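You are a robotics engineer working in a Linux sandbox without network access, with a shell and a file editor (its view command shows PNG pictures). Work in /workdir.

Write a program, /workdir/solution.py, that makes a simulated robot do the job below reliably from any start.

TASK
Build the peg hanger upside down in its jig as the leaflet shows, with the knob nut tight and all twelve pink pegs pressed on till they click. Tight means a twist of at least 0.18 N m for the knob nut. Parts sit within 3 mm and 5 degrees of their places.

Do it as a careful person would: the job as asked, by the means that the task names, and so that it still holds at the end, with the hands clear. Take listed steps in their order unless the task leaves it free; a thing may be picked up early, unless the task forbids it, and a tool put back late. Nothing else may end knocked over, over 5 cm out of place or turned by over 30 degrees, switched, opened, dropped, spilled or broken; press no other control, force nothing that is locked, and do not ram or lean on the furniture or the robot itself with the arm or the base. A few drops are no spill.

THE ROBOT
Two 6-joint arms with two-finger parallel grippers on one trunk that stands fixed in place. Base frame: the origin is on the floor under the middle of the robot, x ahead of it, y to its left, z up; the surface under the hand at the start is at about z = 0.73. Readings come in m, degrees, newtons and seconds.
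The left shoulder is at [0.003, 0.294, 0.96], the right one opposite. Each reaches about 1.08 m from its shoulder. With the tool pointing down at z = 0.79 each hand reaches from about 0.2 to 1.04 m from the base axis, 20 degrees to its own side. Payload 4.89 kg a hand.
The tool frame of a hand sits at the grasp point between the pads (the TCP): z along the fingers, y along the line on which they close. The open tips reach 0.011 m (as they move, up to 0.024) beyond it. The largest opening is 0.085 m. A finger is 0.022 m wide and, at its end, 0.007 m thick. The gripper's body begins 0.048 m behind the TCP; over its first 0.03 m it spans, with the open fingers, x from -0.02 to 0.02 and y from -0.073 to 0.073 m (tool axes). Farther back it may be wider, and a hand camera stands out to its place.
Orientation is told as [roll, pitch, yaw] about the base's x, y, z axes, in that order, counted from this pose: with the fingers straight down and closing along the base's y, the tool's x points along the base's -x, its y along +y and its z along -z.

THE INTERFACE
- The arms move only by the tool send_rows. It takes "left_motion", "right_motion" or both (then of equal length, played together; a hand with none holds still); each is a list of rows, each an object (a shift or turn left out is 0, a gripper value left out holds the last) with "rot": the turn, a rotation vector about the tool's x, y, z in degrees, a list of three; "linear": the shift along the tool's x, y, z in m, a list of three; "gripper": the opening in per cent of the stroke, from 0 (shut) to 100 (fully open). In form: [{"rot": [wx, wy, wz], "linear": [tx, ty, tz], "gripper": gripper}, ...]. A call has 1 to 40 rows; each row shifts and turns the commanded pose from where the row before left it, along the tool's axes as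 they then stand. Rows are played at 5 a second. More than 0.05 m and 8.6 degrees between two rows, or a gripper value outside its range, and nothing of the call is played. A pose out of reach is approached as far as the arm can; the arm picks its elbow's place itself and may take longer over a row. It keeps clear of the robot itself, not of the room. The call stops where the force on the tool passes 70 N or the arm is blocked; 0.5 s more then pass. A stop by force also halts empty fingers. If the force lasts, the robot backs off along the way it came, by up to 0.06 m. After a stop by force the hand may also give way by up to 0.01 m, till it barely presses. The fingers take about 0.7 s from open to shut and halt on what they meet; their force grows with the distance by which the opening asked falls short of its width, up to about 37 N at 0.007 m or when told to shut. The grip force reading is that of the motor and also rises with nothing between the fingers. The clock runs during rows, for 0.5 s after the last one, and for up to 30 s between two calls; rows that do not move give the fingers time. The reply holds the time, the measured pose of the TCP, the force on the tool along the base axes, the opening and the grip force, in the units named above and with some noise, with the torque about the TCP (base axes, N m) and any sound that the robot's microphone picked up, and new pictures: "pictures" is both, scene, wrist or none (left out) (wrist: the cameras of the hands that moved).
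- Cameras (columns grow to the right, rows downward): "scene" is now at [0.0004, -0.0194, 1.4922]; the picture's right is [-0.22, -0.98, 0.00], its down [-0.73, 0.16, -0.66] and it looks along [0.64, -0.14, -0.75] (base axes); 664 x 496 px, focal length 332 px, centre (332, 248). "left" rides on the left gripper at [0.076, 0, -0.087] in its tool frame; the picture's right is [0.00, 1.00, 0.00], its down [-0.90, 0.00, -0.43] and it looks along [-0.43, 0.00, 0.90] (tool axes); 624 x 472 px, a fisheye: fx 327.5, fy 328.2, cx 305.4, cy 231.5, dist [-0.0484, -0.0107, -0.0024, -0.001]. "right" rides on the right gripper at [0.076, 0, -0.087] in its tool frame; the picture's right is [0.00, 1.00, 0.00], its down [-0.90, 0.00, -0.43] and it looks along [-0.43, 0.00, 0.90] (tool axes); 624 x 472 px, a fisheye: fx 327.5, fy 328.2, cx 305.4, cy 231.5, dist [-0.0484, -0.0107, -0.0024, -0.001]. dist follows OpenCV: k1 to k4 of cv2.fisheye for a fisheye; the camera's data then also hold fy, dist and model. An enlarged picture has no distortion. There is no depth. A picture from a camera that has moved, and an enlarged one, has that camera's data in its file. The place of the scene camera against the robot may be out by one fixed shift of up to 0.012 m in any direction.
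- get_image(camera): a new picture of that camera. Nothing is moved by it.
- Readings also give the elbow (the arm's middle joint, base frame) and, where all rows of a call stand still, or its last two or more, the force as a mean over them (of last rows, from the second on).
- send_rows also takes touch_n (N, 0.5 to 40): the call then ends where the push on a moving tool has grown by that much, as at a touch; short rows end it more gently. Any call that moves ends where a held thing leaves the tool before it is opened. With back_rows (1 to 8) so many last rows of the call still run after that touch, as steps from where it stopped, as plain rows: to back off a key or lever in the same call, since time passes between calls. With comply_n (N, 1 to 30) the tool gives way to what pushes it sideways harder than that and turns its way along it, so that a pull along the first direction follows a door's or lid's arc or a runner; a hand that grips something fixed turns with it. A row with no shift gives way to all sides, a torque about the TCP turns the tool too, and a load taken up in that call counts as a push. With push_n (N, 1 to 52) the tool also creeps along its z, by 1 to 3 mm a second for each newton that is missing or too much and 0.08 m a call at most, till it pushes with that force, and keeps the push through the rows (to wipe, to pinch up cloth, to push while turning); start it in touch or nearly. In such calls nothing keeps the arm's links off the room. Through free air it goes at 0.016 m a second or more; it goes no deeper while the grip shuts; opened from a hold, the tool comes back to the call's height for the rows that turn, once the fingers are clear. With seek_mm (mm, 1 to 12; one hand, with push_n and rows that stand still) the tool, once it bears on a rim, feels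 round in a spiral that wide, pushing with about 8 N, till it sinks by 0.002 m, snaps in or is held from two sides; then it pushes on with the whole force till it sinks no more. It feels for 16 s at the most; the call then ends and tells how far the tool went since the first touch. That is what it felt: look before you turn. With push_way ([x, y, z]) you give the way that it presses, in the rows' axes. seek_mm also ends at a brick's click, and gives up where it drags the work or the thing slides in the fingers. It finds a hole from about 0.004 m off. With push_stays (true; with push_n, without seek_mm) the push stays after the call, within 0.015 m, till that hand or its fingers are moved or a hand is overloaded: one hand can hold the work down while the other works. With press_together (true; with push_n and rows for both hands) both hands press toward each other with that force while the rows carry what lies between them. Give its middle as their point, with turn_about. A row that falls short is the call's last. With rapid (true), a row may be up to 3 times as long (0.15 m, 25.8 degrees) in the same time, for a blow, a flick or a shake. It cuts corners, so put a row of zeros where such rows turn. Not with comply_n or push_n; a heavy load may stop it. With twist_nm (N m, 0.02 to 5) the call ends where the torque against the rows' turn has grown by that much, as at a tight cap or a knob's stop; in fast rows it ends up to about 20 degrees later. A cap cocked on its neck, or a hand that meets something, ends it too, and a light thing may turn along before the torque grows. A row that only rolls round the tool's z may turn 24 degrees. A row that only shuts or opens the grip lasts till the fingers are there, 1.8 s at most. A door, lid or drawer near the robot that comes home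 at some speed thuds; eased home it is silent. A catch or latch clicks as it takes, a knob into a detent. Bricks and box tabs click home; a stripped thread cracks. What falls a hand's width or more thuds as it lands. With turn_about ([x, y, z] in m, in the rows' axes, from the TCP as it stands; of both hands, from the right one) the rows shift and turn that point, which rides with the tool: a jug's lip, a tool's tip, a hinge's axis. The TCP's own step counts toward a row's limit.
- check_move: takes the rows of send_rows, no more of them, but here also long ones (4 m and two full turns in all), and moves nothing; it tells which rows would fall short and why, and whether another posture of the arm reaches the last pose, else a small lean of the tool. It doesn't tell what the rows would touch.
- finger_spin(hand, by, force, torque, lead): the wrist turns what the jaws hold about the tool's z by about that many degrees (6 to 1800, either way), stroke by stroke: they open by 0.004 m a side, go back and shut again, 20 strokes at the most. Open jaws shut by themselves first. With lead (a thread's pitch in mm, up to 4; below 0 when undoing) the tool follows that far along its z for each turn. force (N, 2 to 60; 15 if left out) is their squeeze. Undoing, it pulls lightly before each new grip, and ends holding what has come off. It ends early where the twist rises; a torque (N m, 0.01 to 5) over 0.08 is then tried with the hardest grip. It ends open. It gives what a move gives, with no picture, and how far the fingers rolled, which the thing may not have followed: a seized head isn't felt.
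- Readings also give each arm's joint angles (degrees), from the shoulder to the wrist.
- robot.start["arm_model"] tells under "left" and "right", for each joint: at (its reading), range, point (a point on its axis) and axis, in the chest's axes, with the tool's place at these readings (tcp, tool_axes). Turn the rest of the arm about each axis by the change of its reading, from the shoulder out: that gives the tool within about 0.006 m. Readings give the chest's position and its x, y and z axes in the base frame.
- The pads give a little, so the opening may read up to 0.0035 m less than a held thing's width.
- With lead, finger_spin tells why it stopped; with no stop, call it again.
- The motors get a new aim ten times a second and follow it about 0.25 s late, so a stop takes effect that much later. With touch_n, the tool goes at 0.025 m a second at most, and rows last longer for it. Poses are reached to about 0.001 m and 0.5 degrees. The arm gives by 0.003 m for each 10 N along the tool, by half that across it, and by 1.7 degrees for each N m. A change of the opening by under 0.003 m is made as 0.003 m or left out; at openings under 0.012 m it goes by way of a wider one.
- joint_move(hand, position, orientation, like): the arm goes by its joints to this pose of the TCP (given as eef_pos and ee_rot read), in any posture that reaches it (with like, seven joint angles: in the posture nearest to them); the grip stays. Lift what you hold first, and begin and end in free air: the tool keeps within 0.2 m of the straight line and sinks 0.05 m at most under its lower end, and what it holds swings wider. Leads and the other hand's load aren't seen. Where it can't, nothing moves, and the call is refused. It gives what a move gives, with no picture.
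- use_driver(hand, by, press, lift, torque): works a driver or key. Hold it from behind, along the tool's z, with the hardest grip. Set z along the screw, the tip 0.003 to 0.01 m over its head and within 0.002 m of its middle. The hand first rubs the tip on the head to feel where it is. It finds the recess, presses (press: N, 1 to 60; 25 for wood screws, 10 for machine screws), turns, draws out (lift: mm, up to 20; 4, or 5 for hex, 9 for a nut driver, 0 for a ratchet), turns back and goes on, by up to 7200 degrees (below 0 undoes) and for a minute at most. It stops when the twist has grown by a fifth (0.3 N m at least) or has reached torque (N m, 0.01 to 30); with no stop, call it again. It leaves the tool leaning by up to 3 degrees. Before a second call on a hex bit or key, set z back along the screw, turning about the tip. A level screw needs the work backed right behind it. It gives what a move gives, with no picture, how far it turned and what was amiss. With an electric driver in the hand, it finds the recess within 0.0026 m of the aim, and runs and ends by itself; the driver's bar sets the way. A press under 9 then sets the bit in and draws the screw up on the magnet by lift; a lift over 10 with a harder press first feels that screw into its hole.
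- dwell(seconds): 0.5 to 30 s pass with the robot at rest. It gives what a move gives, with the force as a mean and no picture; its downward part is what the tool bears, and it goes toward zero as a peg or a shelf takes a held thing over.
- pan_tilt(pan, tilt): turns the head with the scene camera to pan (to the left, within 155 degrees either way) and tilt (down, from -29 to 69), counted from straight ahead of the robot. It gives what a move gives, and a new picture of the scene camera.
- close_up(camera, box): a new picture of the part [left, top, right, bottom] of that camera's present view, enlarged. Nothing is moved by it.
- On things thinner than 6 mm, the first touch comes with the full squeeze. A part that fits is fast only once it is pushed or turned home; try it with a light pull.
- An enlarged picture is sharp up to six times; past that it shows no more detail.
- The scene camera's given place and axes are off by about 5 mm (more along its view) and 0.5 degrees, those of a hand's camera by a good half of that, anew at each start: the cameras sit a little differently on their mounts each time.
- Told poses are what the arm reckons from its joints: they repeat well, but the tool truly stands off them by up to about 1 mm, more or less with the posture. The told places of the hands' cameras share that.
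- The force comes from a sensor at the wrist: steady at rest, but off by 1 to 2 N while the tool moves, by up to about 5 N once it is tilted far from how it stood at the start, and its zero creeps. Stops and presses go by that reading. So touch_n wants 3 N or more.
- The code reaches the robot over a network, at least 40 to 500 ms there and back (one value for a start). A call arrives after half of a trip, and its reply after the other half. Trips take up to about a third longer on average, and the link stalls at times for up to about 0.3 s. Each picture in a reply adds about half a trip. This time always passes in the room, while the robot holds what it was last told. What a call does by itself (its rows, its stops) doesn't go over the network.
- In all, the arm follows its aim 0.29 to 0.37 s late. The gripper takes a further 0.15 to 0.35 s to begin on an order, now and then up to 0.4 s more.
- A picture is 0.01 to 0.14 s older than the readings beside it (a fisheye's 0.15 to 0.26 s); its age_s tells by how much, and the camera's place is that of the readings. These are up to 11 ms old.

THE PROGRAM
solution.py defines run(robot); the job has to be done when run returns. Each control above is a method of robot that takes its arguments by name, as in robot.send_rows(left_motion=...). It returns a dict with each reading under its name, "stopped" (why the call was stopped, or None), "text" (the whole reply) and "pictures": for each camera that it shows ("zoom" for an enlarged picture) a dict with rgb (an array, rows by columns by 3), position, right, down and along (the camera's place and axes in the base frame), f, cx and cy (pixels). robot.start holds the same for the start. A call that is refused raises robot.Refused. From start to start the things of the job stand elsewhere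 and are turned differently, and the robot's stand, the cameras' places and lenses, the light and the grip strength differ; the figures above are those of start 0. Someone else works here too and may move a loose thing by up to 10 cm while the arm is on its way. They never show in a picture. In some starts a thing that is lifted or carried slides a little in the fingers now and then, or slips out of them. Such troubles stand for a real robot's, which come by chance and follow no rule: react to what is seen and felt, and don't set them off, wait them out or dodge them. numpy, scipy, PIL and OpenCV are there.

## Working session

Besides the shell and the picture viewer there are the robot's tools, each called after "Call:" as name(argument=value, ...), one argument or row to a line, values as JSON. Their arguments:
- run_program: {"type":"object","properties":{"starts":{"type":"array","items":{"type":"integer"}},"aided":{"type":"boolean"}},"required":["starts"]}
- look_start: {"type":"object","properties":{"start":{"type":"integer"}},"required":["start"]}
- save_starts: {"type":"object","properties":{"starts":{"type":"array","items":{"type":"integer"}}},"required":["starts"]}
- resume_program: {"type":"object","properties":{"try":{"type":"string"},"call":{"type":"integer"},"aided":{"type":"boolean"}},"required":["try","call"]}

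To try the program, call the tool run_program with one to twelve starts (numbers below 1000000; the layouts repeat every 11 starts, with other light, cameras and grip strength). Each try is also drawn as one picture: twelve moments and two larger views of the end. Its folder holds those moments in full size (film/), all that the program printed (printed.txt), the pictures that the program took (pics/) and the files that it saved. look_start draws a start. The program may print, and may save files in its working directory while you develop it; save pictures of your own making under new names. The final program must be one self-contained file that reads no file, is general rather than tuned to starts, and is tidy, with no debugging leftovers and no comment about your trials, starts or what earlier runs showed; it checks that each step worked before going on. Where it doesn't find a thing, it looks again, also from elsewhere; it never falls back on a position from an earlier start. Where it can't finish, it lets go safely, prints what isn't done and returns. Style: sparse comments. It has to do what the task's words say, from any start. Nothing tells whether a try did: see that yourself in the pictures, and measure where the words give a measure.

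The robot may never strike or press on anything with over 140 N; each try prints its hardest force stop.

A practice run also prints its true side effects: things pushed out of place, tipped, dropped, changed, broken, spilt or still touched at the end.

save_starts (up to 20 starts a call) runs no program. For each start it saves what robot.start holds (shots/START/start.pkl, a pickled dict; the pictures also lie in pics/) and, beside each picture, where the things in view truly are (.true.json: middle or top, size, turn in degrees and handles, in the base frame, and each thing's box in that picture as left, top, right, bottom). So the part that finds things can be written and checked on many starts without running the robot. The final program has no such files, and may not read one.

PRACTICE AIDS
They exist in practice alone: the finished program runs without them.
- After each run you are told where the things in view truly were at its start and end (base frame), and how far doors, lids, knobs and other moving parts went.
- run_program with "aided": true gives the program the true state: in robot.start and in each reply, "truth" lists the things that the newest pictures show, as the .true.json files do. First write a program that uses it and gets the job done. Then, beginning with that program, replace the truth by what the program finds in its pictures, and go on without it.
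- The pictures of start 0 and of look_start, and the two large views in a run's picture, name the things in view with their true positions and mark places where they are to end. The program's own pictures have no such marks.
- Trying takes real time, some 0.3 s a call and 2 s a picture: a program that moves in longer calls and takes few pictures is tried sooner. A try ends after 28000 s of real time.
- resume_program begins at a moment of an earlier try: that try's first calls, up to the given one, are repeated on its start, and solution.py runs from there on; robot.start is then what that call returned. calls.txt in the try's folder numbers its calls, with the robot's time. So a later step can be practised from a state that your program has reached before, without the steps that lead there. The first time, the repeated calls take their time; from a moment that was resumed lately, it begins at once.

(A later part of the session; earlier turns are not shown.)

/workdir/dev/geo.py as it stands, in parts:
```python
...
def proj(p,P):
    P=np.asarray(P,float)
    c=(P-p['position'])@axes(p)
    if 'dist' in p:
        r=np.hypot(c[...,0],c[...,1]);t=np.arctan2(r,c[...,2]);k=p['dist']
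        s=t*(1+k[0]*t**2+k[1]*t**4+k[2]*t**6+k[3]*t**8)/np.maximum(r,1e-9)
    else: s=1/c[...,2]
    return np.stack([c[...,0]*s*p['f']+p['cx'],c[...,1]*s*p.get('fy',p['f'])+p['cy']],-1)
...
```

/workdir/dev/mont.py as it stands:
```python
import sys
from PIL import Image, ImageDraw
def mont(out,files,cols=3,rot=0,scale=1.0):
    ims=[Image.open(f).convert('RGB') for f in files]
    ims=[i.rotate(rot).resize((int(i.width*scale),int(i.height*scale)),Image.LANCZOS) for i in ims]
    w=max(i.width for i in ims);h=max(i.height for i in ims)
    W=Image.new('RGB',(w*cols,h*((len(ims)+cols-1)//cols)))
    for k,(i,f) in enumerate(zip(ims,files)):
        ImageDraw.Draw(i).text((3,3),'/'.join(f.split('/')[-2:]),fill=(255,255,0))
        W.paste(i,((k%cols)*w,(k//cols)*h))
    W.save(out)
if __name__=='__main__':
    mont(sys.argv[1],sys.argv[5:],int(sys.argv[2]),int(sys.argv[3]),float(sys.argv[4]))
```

```bash
cd /workdir; cat > dev/base.py <<'EOF'
from scipy.spatial.transform import Rotation as Rot
np.set_printoptions(precision=4,suppress=True,linewidth=200)
R0=np.diag([-1.,1.,-1.])
a0=np.radians(25.5)
M0=np.array([[0,1,0],[-np.cos(a0),0,-np.sin(a0)],[-np.sin(a0),0,np.cos(a0)]]).T
MOUNT={'right':np.r_[np.array([0.033,0.383,1.045])/1000,np.radians([-0.269,0.33,-0.119])],'left':np.r_[np.array([3.709,-1.661,1.397])/1000,np.radians([0.062,0.299,-0.496])]}
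def ori(yaw=0,pitch=0,roll=0):
    return Rot.from_euler('xyz',[roll,pitch,yaw],degrees=True).as_matrix()@R0
STD=('time','left_eef','left_ee_rot','left_contact','left_torque','left_width','left_gripper','left_joint','left_elbow','right_eef','right_ee_rot','right_contact','right_torque','right_width','right_gripper','right_joint','right_elbow','chest','head pan','left joints allow','right joints allow','left_mean','right_mean')
class Rig:
    def __init__(s,robot):
        s.robot=robot; s.last=robot.start; s.n=0
        s.cmd={h:s.pose(h) for h in('left','right')}; s.k={'left':1,'right':1}
    def pose(s,h):
        r=s.last[h+'_ee_rot']
        return np.array(s.last[h+'_eef_pos']),ori(r[2],r[1],r[0])
    def call(s,name,**k):
        r=getattr(s.robot,name)(**k); s.n+=1
        if 'left_eef_pos' in r: s.last=r
        return r
    def rows(s,h,p,R=None,g=None,step=0.04,ang=8.0):
        p0,Ra=s.cmd[h]
        p=np.array(p,float)
        rv=Rot.from_matrix(Ra.T@R).as_rotvec(degrees=True)
        n=max(1,int(np.ceil(max(np.linalg.norm(p-p0)/step,np.linalg.norm(rv)/ang))))
        out=[];Rc=Ra
        for i in range(n):
            row={'linear':(Rc.T@(p-p0)/n).tolist(),'rot':(rv/n).tolist()}
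            if g is not None: row['gripper']=g
            out.append(row); Rc=Rc@Rot.from_rotvec(rv/n,degrees=True).as_matrix()
        return out
    def sync(s,h): s.cmd[h]=s.pose(h); s.k[h]=1
    def go(s,h,p,R=None,g=None,step=0.04,still=0,**k):
        if R is None: R=s.cmd[h][1]
        rows=s.rows(h,p,R,g,step)+[{}]*still
        for i in range(0,len(rows),40):
            r=s.call('send_rows',**{h+'_motion':rows[i:i+40]},**k)
            if r['stopped']: break
        if r['stopped'] or 'push_n' in k or 'comply_n' in k: s.sync(h)
        else:
            pm,Rm=s.pose(h);a=1/s.k[h];s.k[h]=min(s.k[h]+1,6)
            if np.linalg.norm(r[h+'_contact_force'])>3: a=0
            s.cmd[h]=(p+a*(pm-p),R@Rot.from_rotvec(a*Rot.from_matrix(R.T@Rm).as_rotvec()).as_matrix())
        s.show(h,'go %s'%np.round(p,4))
        return r
    def show(s,h,tag=''):
        r=s.last
        print(s.n,tag,'t',r['time'],r[h+'_eef_pos'],r[h+'_ee_rot'],'F',r[h+'_contact_force'],'T',r[h+'_torque'],'w',r[h+'_width'],r[h+'_gripper_force'],'|',r['stopped'] or '',[l for l in r['text'].split('\n') if not l.startswith(STD)] or '',[k for k in r if not k.startswith(STD+('stopped','text','pictures','truth'))] or '')
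    def grip(s,h,g,n=1):
        r=s.call('send_rows',**{h+'_motion':[{'gripper':g}]*n}); s.show(h,'grip %s'%g); return r
    def keep(s,r,key,cam,name):
        pic=r['pictures'][key]
        Image.fromarray(pic['rgb']).save(name+'.png')
        d=dict(pic); d['read']={k:v for k,v in s.last.items() if k not in('pictures','text')}; d['truth']=r.get('truth'); d['cam']=cam
        if cam!='scene':
            c=s.cam(cam); d.update({k:c[k] for k in('position','right','down','along')})
        pickle.dump(d,open(name+'.pkl','wb')); return d
    def shot(s,cam,name):
        return s.keep(s.call('get_image',camera=cam),cam,cam,name)
    def zoom(s,cam,box,name):
        return s.keep(s.call('close_up',camera=cam,box=[int(b) for b in box]),'zoom',cam,name)
    def look(s,h,target,dist,yaw=0,pitch=25.5):
        R=ori(yaw,pitch)
        a=R@np.array([-0.43,0,0.903])
        p=np.array(target)-a*dist-R@np.array([0.076,0,-0.087])
        return s.go(h,p,R,still=2)
    def cam(s,h):
        p,R=s.pose(h); c=dict(f=327.5,fy=328.2,cx=305.4,cy=231.5,dist=[-0.0484,-0.0107,-0.0024,-0.001])
        m=MOUNT[h]
        c['position']=p+R@(np.array([.076,0,-.087])+m[:3])
        c['right'],c['down'],c['along']=(R@Rot.from_rotvec(m[3:6]).as_matrix()@M0).T
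        return c
    def zat(s,h,P,rad,name,cam=None):
        c=cam or s.cam(h)
        pts=np.array(P)+rad*np.array([c['right'],-c['right'],c['down'],-c['down']])
        uv=proj(c,pts);lo=np.maximum(uv.min(0),0);hi=np.minimum(uv.max(0),[623,471])
        return s.zoom(h,[*lo,*hi],name)
def tr(d,name,near=None,r=0.08):
    for t in d['truth'] or []:
        if name in t['name'] and (near is None or np.linalg.norm(np.array(t['centre'])[:2]-near[:2])<r): print('    TRUE',t)
EOF
cat > dev/e4.py <<'EOF'
def run(robot):
    g=Rig(robot)
    H=np.array([0.5192,-0.1397,0.8093]);h='right'
    g.go('left',[0.45,0.25,1.05],ori())
    r=robot.close_up(camera='right',box=[0,0,100,100]);print(r.keys(),r['text'])
    P=np.array([0.4992,-0.3887,0.771])
    g.look(h,P,0.2,0,-45); g.zat(h,P,0.036,'peg_front')
    g.go(h,[0.45,-0.39,0.93],ori())
    g.go(h,[0.4,-0.518,0.84],ori(0,25),still=2); g.zat(h,[0.374,-0.518,0.74],0.025,'nut_a')
    g.go(h,[0.32,-0.518,0.80],ori(0,-30),still=2); g.zat(h,[0.374,-0.518,0.74],0.025,'nut_b')
    g.go(h,[0.32,-0.33,0.80],ori(0,-30),still=2); g.zat(h,[0.371,-0.33,0.74],0.05,'cov_b')
    g.go(h,[0.4,-0.33,0.84],ori(0,25),still=2); g.zat(h,[0.371,-0.33,0.74],0.05,'cov_a')
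    g.go(h,[0.4,-0.33,0.95],ori())
    g.look(h,H+[0,0,.02],0.2,0,-45); g.zat(h,H+[0,0,.02],0.036,'hub_front')
    g.go(h,H+[.03,-.114,.07],ori(0,25),still=2); g.zat(h,H+[0,-.114,0],0.025,'guide_a')
    g.go(h,H+[-.07,-.114,.06],ori(0,-35),still=2); g.zat(h,H+[0,-.114,0],0.025,'guide_b')
    g.go(h,P+[0,0,.14],ori(90),g=35)
    g.go(h,P+[0,0,.07],ori(90),still=2); g.shot(h,'pick0'); g.zat(h,P,0.036,'pick0z')
    g.go(h,P+[0,0,.011],step=0.01,still=2); g.zat(h,P,0.036,'pick1z')
    g.grip(h,0); tr(g.zat(h,P,0.036,'pick2z'),'peg',P,.02)
    for dz in(.013,.016,.03,.1): g.go(h,P+[0,0,dz],step=0.01,still=2)
    g.shot(h,'pick3');tr(g.zat(h,P+[0,0,.089],0.036,'pick3z'),'peg',P,.02)
    g.go(h,P+[-.06,0,.1],ori(0,-20),still=2); g.zat(h,P-[0,0,.028],0.02,'rackstud')
    A=np.array([0.423,0.141,0.742]);l='left'
    g.look(l,A,0.2,-8,25.5);g.zat(l,A+[-.04,.006,0],.035,'arm_a1');g.zat(l,A+[.035,-.005,0],.04,'arm_a2')
    g.go(l,A+[0,0.05,.16],ori(-98,0))
    g.look(l,A,0.21,-98,-30);g.zat(l,A+[-.04,.006,0],.035,'arm_b1');g.zat(l,A+[.035,-.005,0],.04,'arm_b2')
    g.go(l,[0.45,0.1,1.0],ori(-90,-30))
    g.go(h,[0.45,-0.3,1.0],ori(90,0))
    g.go(h,[0.45,-0.05,0.97],ori(90,-80),still=2)
    g.shot(l,'under'); g.zat(l,[0.45,-0.01,0.963],0.03,'underz')
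EOF
cat dev/geo.py dev/base.py dev/e4.py > solution.py
```

```text
(no output)
```

Call:
run_program(
  starts=[0],
  aided=true,
)

```text
start 0: the program ran to its end; ended at 71 s after 48 calls; force stops 0; side effects: ph peg1 is still touched; picture: runs/006_start0/film.png
truly, at the start (base frame, m): hanger arm middle [0.394, 0.041, 0.739], turned -21.0 degrees; hanger arm middle [0.423, 0.141, 0.739], turned -8.0 degrees; hanger arm middle [0.435, 0.232, 0.739], turned 15.0 degrees; hanger arm middle [0.573, 0.032, 0.739], turned 8.0 degrees; hanger arm middle [0.686, 0.133, 0.739], turned 23.0 degrees; hanger arm middle [0.641, 0.224, 0.739], turned 19.0 degrees; hub cover middle [0.371, -0.33, 0.738], turned -73.0 degrees; knob nut middle [0.374, -0.518, 0.738], turned -118.0 degrees; hanger peg middle [0.5, -0.343, 0.771], turned -90.0 degrees; hanger peg middle [0.5, -0.389, 0.771], turned -90.0 degrees; hanger peg middle [0.5, -0.435, 0.771], turned -90.0 degrees; hanger peg middle [0.5, -0.481, 0.771], turned -90.0 degrees; hanger peg middle [0.57, -0.343, 0.771], turned -90.0 degrees; hanger peg middle [0.57, -0.389, 0.771], turned -90.0 degrees; hanger peg middle [0.57, -0.435, 0.771], turned -90.0 degrees; hanger peg middle [0.57, -0.481, 0.771], turned -90.0 degrees
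truly, at the end (base frame, m): hanger arm middle [0.394, 0.041, 0.739], turned -21.0 degrees; hanger arm middle [0.423, 0.141, 0.739], turned -8.0 degrees; hanger arm middle [0.435, 0.232, 0.739], turned 15.0 degrees; hanger arm middle [0.573, 0.032, 0.739], turned 8.0 degrees; hanger arm middle [0.686, 0.133, 0.739], turned 23.0 degrees; hanger arm middle [0.641, 0.224, 0.739], turned 19.0 degrees; hub cover middle [0.371, -0.33, 0.738], turned -73.0 degrees; knob nut middle [0.374, -0.518, 0.738], turned -118.0 degrees; hanger peg middle [0.5, -0.343, 0.771], turned -90.0 degrees; hanger peg middle [0.453, -0.041, 0.985], turned -91.0 degrees; hanger peg middle [0.5, -0.435, 0.771], turned -90.0 degrees; hanger peg middle [0.5, -0.481, 0.771], turned -90.0 degrees; hanger peg middle [0.57, -0.343, 0.771], turned -90.0 degrees; hanger peg middle [0.57, -0.389, 0.771], turned -90.0 degrees; hanger peg middle [0.57, -0.435, 0.771], turned -90.0 degrees; hanger peg middle [0.57, -0.481, 0.771], turned -90.0 degrees
.7811] [2.0, 0.1, 90.0] F [0.1, -0.5, 0.5] T [0.08, 0.0, 0.01] w 0.029 0.2 |  ['stops so far: 1'] ['stops so far']
26 grip 0 t 38.3 [0.5019, -0.4045, 0.7811] [2.0, 0.2, 90.0] F [-0.2, -0.4, 0.6] T [0.06, -0.03, 0.0] w 0.0119 36.9 |  ['stops so far: 1'] ['stops so far']
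    TRUE {'name': 'hanger peg', 'centre': [0.502, -0.389, 0.771], 'size': [0.016, 0.014, 0.062], 'yaw': -87.0, 'tilt': 2, 'foot_top_z': [0.74, 0.803]}
28 go [ 0.4992 -0.3887  0.784 ] t 40.3 [0.5013, -0.4036, 0.7827] [2.0, 0.6, 90.0] F [0.3, -5.2, -1.6] T [-0.12, 0.01, 0.0] w 0.0119 36.4 |  ['stops so far: 1'] ['stops so far']
29 go [ 0.4992 -0.3887  0.787 ] t 41.7 [0.5015, -0.4034, 0.7851] [2.1, 0.7, 90.0] F [-1.1, -6.5, -2.0] T [-0.19, 0.05, 0.01] w 0.0119 37.3 |  ['stops so far: 1'] ['stops so far']
30 go [ 0.4992 -0.3887  0.801 ] t 43.4 [0.5017, -0.4016, 0.7998] [2.0, 0.2, 90.0] F [0.2, -0.3, 0.1] T [0.05, 0.02, -0.02] w 0.0119 36.7 |  ['stops so far: 1'] ['stops so far']
31 go [ 0.4992 -0.3887  0.871 ] t 46.2 [0.502, -0.3997, 0.8705] [2.0, 0.2, 90.0] F [0.3, -0.4, -0.2] T [0.05, 0.03, -0.03] w 0.0119 36.8 |  ['stops so far: 1'] ['stops so far']
    TRUE {'name': 'hanger peg', 'centre': [0.502, -0.383, 0.86], 'size': [0.016, 0.014, 0.062], 'yaw': -87.0, 'tilt': 4, 'foot_top_z': [0.829, 0.892]}
34 go [ 0.4392 -0.3887  0.871 ] t 50.8 [0.4418, -0.3974, 0.8713] [0.3, -18.8, -0.2] F [0.0, -0.8, 0.9] T [0.13, 0.05, 0.05] w 0.0119 36.8 |  ['stops so far: 1'] ['stops so far']
36 go [0.454  0.1366 0.8308] t 54.0 [0.4538, 0.1363, 0.8301] [0.3, 25.5, -7.7] F [-0.5, 0.2, 0.4] T [-0.02, -0.08, -0.01] w 0.0851 0.1 |  ['stops so far: 1'] ['stops so far']
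39 go [0.423 0.191 0.902] t 58.2 [0.4227, 0.1914, 0.9018] [-0.1, 0.0, -98.1] F [0.0, 0.3, -0.1] T [-0.03, -0.01, -0.01] w 0.0851 0.0 |  ['stops so far: 1'] ['stops so far']
40 go [0.4319 0.2041 0.8237] t 60.3 [0.4322, 0.204, 0.8238] [-0.1, -29.9, -98.1] F [-1.3, 2.0, 0.5] T [-0.22, -0.16, 0.1] w 0.0851 0.1 |  ['stops so far: 1'] ['stops so far']
43 go [0.45 0.1  1.  ] t 63.4 [0.45, 0.0996, 0.9999] [-0.1, -29.9, -90.1] F [-1.3, 2.4, -0.4] T [-0.31, -0.14, 0.06] w 0.0851 0.1 |  ['stops so far: 1'] ['stops so far']
44 go [ 0.45 -0.3   1.  ] t 66.6 [0.4538, -0.3079, 1.0005] [0.8, 0.1, 89.7] F [0.0, -0.6, -0.4] T [0.08, -0.02, -0.02] w 0.0119 37.3 |  ['stops so far: 1'] ['stops so far']
45 go [ 0.45 -0.05  0.97] t 70.0 [0.4527, -0.0568, 0.9709] [3.5, -80.0, 86.4] F [-1.9, -1.3, -0.7] T [0.18, 0.05, -0.3] w 0.0119 36.7 |  ['stops so far: 1'] ['stops so far']
```

```bash
cd /workdir; R=$(ls -d runs/* | tail -1); echo $R; head -8 $R/printed.txt | cut -c1-600; python3 dev/mont.py v/a.png 3 180 1 $R/{peg_front,hub_front,guide_a,guide_b,nut_a,nut_b}.png; python3 dev/mont.py v/b.png 3 180 1 $R/{pick0z,pick2z,pick3z,rackstud,underz,arm_b2}.png
```

```text
runs/006_start0
1 go [0.45 0.25 1.05] t 2.0 [0.4499, 0.2502, 1.0499] [-0.1, -0.1, 0.0] F [0.4, -0.1, -0.1] T [0.04, 0.06, 0.01] w 0.0851 0.0 |   
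dict_keys(['stopped', 'text', '1.17 times; it has an f, cx and cy of its own', 'truth', 'pictures']) 1.17 times; it has an f, cx and cy of its own
2 go [ 0.4259 -0.3887  0.8301] t 4.3 [0.4512, -0.3997, 0.886] [0.0, -34.4, -0.1] F [-0.4, -0.7, 1.5] T [0.1, 0.07, 0.08] w 0.0851 0.1 |  ["right hand out of reach, approached as far as the arm can: row 6 (row 6: the arm would meet the robot's body; short by 0.025 m and 4.0 degrees)"] ['right hand out of reach, approached as far as the arm can']
4 go [ 0.45 -0.39  0.93] t 6.7 [0.4502, -0.3901, 0.9302] [0.0, -0.1, -0.1] F [0.2, -0.3, 0.0] T [0.04, 0.03, -0.01] w 0.0851 0.1 |   
5 go [ 0.4   -0.518  0.84 ] t 9.1 [0.4207, -0.4515, 0.8782] [0.2, 14.6, 0.4] F [0.5, -0.6, -0.2] T [0.1, 0.07, -0.04] w 0.0851 0.1 | stopped in row 5 (right hand): the arm was blocked (forearm on something outside); the commanded pose is now the measured one ['the right forearm leant on something, up to 51 N', 'stops so far: 1', 'stopped in row 5 (right hand): the arm was blocked (forearm on something outside); the commanded pose is now the measured one'] ['the right forearm leant on something, up to 51 N', 'stops so far']
7 go [ 0.32  -0.518  0.8  ] t 11.3 [0.3589, -0.4918, 0.8302] [0.1, -12.9, 0.4] F [0.0, 0.0, 0.9] T [0.01, 0.03, 0.01] w 0.0851 0.1 |  ["right hand out of reach, approached as far as the arm can: row 4 (row 4: the arm would meet the robot's body; short by 0.008 m and 2.0 degrees)", 'stops so far: 1'] ['right hand out of reach, approached as far as the arm can', 'stops so far']
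9 go [ 0.32 -0.33  0.8 ] t 12.9 [0.359, -0.4919, 0.8302] [0.0, -12.8, 0.4] F [0.5, 0.0, 0.7] T [0.0, 0.08, 0.01] w 0.0851 0.1 |  ["right hand out of reach, approached as far as the arm can: row 1 (row 1: the arm would meet the robot's body; short by 0.034 m and 3.0 degrees)", 'stops so far: 1'] ['right hand out of reach, approached as far as the arm can', 'stops so far']
11 go [ 0.4  -0.33  0.84] t 15.9 [0.4219, -0.4109, 0.8464] [-0.3, 33.3, -0.1] F [-0.2, -1.0, -0.6] T [0.11, 0.05, -0.12] w 0.0851 0.1 |  ['stops so far: 1'] ['stops so far']
```

View /workdir/v/a.png

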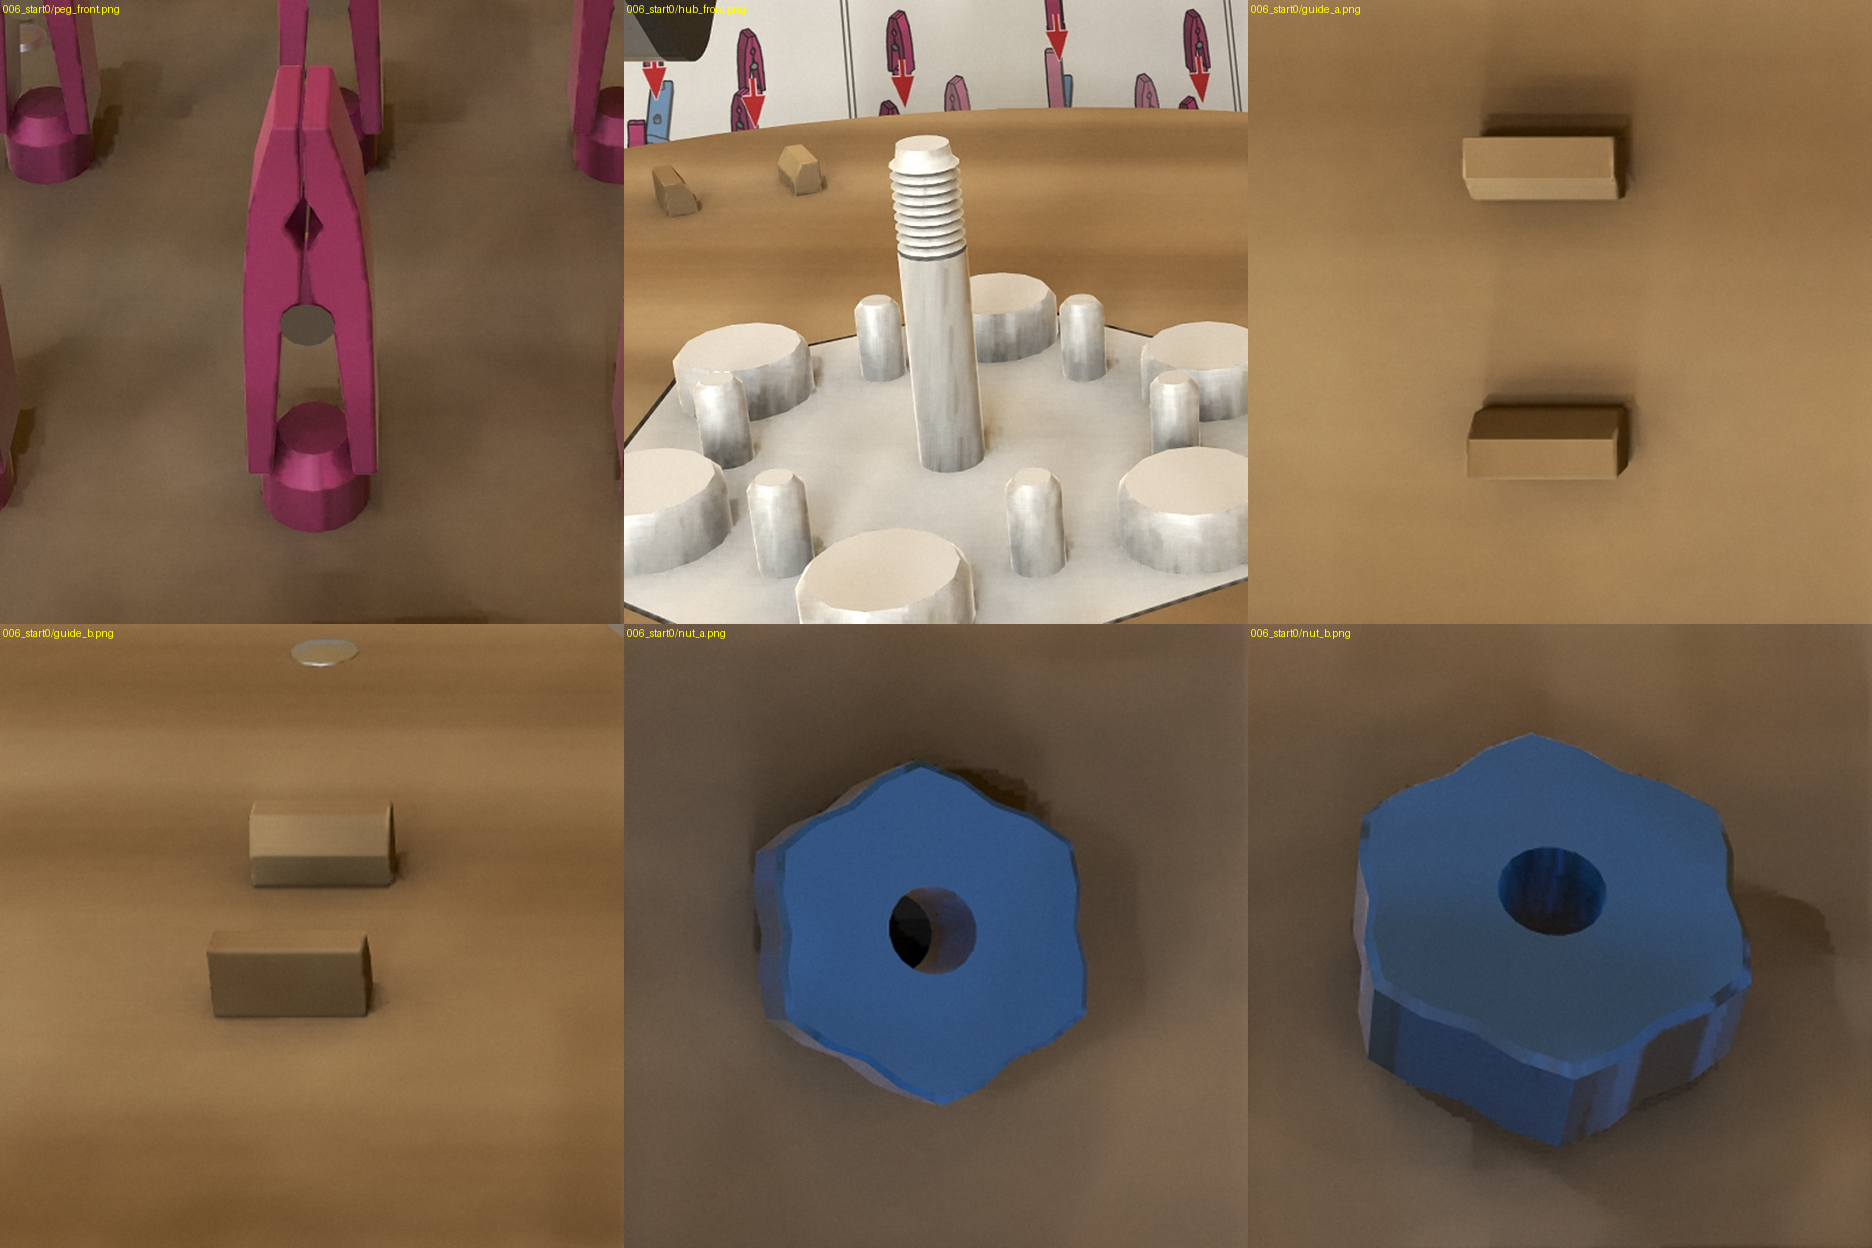

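View /workdir/v/b.png

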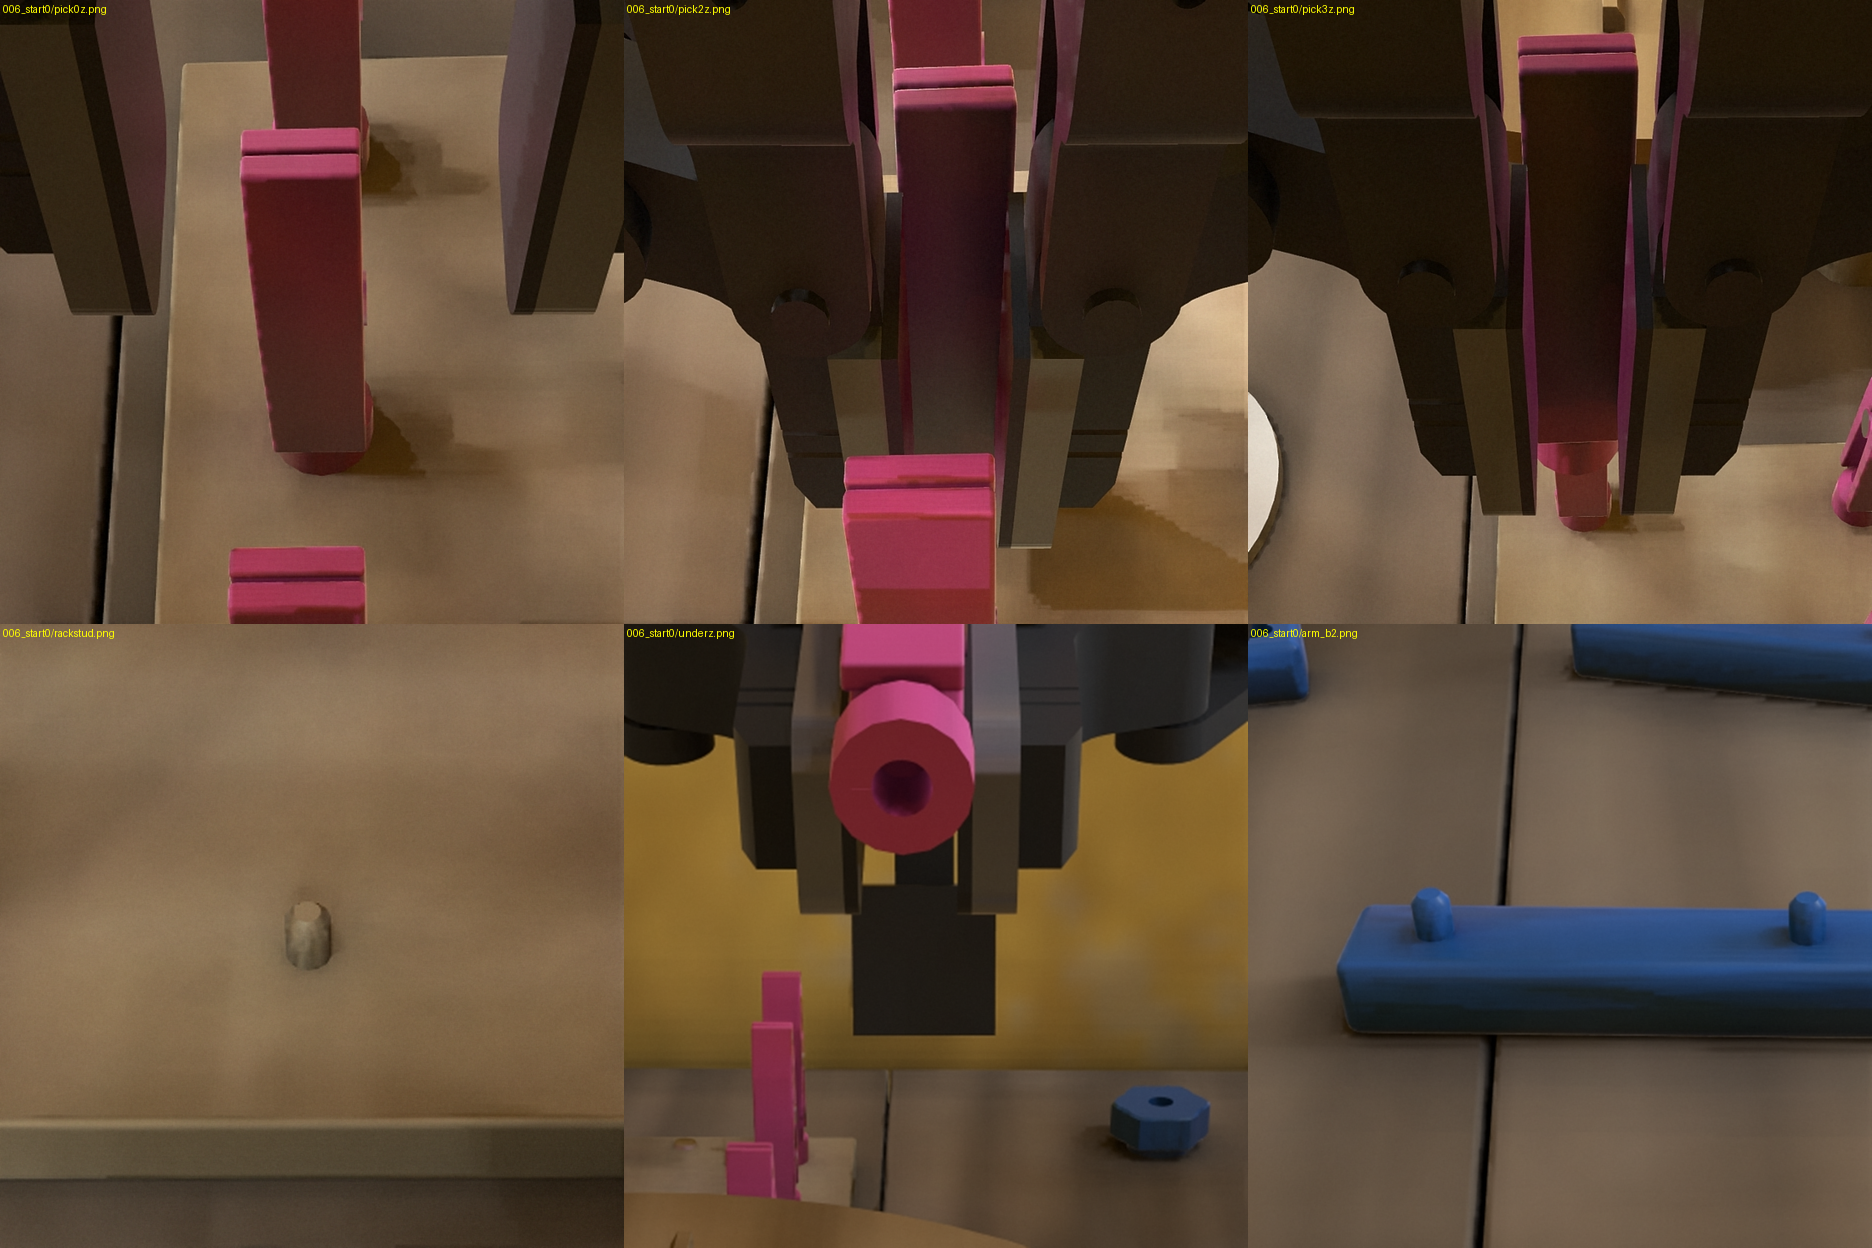

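```bash
cd /workdir; cat > dev/e5.py <<'EOF'
def run(robot):
    g=Rig(robot)
    g.go('left',[0.45,0.25,1.15],ori())
    g.go('right',[0.55,-0.15,1.1],ori())
    for i,(p,t) in enumerate([(-45,35),(-90,35),(-145,30),(145,30),(80,30),(0,5)]):
        r=g.call('pan_tilt',pan=p,tilt=t); g.keep(r,'scene','scene',f'room{i}')
    g.go('right',[0.5,-0.3,1.0],ori(-90,-20),still=2); g.shot('right','wall0')
    g.go('right',[0.55,-0.4,0.9],ori(-90,-20),still=2); g.shot('right','wall1')
    g.go('right',[0.55,-0.35,1.15],ori(-90,-60),still=2); g.shot('right','wall2')
    g.go('right',[0.55,-0.35,1.0],ori(0,0))
    for tgt in ([0.374,-0.518,0.76],[0.34,-0.497,0.76],[0.339,-0.472,0.76],[0.37,-0.344,0.76],[0.64,-0.481,0.78],[0.3,-0.42,0.76]):
        r=robot.check_move(right_motion=g.rows('right',tgt,ori())); print(tgt,r['text'])
    print(r.keys())
EOF
cat dev/geo.py dev/base.py dev/e5.py > solution.py
```

```text
(no output)
```

Call:
run_program(
  starts=[0],
  aided=true,
)

```text
start 0: the program ran to its end; ended at 34 s after 21 calls; force stops 0; side effects: none; picture: runs/007_start0/film.png
truly, at the start (base frame, m): hanger arm middle [0.394, 0.041, 0.739], turned -21.0 degrees; hanger arm middle [0.423, 0.141, 0.739], turned -8.0 degrees; hanger arm middle [0.435, 0.232, 0.739], turned 15.0 degrees; hanger arm middle [0.573, 0.032, 0.739], turned 8.0 degrees; hanger arm middle [0.686, 0.133, 0.739], turned 23.0 degrees; hanger arm middle [0.641, 0.224, 0.739], turned 19.0 degrees; hub cover middle [0.371, -0.33, 0.738], turned -73.0 degrees; knob nut middle [0.374, -0.518, 0.738], turned -118.0 degrees; hanger peg middle [0.5, -0.343, 0.771], turned -90.0 degrees; hanger peg middle [0.5, -0.389, 0.771], turned -90.0 degrees; hanger peg middle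 [0.5, -0.435, 0.771], turned -90.0 degrees; hanger peg middle [0.5, -0.481, 0.771], turned -90.0 degrees; hanger peg middle [0.57, -0.343, 0.771], turned -90.0 degrees; hanger peg middle [0.57, -0.389, 0.771], turned -90.0 degrees; hanger peg middle [0.57, -0.435, 0.771], turned -90.0 degrees; hanger peg middle [0.57, -0.481, 0.771], turned -90.0 degrees
truly, at the end (base frame, m): hanger arm middle [0.394, 0.041, 0.739], turned -21.0 degrees; hanger arm middle [0.423, 0.141, 0.739], turned -8.0 degrees; hanger arm middle [0.435, 0.232, 0.739], turned 15.0 degrees; hanger arm middle [0.573, 0.032, 0.739], turned 8.0 degrees; hanger arm middle [0.686, 0.133, 0.739], turned 23.0 degrees; hanger arm middle [0.641, 0.224, 0.739], turned 19.0 degrees; hub cover middle [0.371, -0.33, 0.738], turned -73.0 degrees; knob nut middle [0.374, -0.518, 0.738], turned -118.0 degrees; hanger peg middle [0.5, -0.343, 0.771], turned -90.0 degrees; hanger peg middle [0.5, -0.389, 0.771], turned -90.0 degrees; hanger peg middle [0.5, -0.435, 0.771], turned -90.0 degrees; hanger peg middle [0.5, -0.481, 0.771], turned -90.0 degrees; hanger peg middle [0.57, -0.343, 0.771], turned -90.0 degrees; hanger peg middle [0.57, -0.389, 0.771], turned -90.0 degrees; hanger peg middle [0.57, -0.435, 0.771], turned -90.0 degrees; hanger peg middle [0.57, -0.481, 0.771], turned -90.0 degrees
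1 go [0.45 0.25 1.15] t 2.0 [0.4499, 0.2499, 1.1491] [-0.1, -0.1, 0.0] F [0.4, -0.4, -0.4] T [0.08, 0.05, 0.01] w 0.0851 0.0 |   
2 go [ 0.55 -0.15  1.1 ] t 4.4 [0.5498, -0.1496, 1.1] [-0.1, 0.2, 0.0] F [-0.1, -0.7, 0.4] T [0.12, -0.03, 0.01] w 0.0851 0.1 |   
9 go [ 0.5 -0.3  1. ] t 23.4 [0.5005, -0.3006, 0.9993] [0.1, -19.8, -90.1] F [0.8, -0.7, 0.8] T [0.13, 0.14, -0.04] w 0.0851 0.1 |   
11 go [ 0.55 -0.4   0.9 ] t 25.9 [0.5501, -0.4, 0.8998] [0.1, -19.7, -90.1] F [0.7, -0.9, 0.4] T [0.13, 0.09, -0.05] w 0.0851 0.1 |   
13 go [ 0.55 -0.35  1.15] t 29.0 [0.5502, -0.3492, 1.15] [-0.2, -60.1, -89.5] F [0.3, -2.8, -0.2] T [0.16, 0.09, -0.1] w 0.0851 0.0 |   
15 go [ 0.55 -0.35  1.  ] t 33.0 [0.5505, -0.3499, 0.9995] [-0.1, -0.1, -0.3] F [0.0, -0.7, 0.5] T [0.09, -0.01, 0.01] w 0.0851 0.0 |   
[0.374, -0.518, 0.76] every row is in reach
[0.34, -0.497, 0.76] every row is in reach
[0.339, -0.472, 0.76] every row is in reach
[0.37, -0.344, 0.76] every row is in reach
[0.64, -0.481, 0.78] every row is in reach
[0.3, -0.42, 0.76] right hand would fall short: row 9 (row 9: the arm would meet the robot's body; short by 0.039 m and 0.0 degrees; another posture of the arm reaches the last pose)
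dict_keys(['stopped', 'text', 'right hand would fall short', 'truth', 'pictures'])
```

```bash
cd /workdir; R=$(ls -d runs/* | tail -1); python3 dev/mont.py v/a.png 3 0 1 $R/room?.png $R/wall?.png
```

```text
(no output)
```

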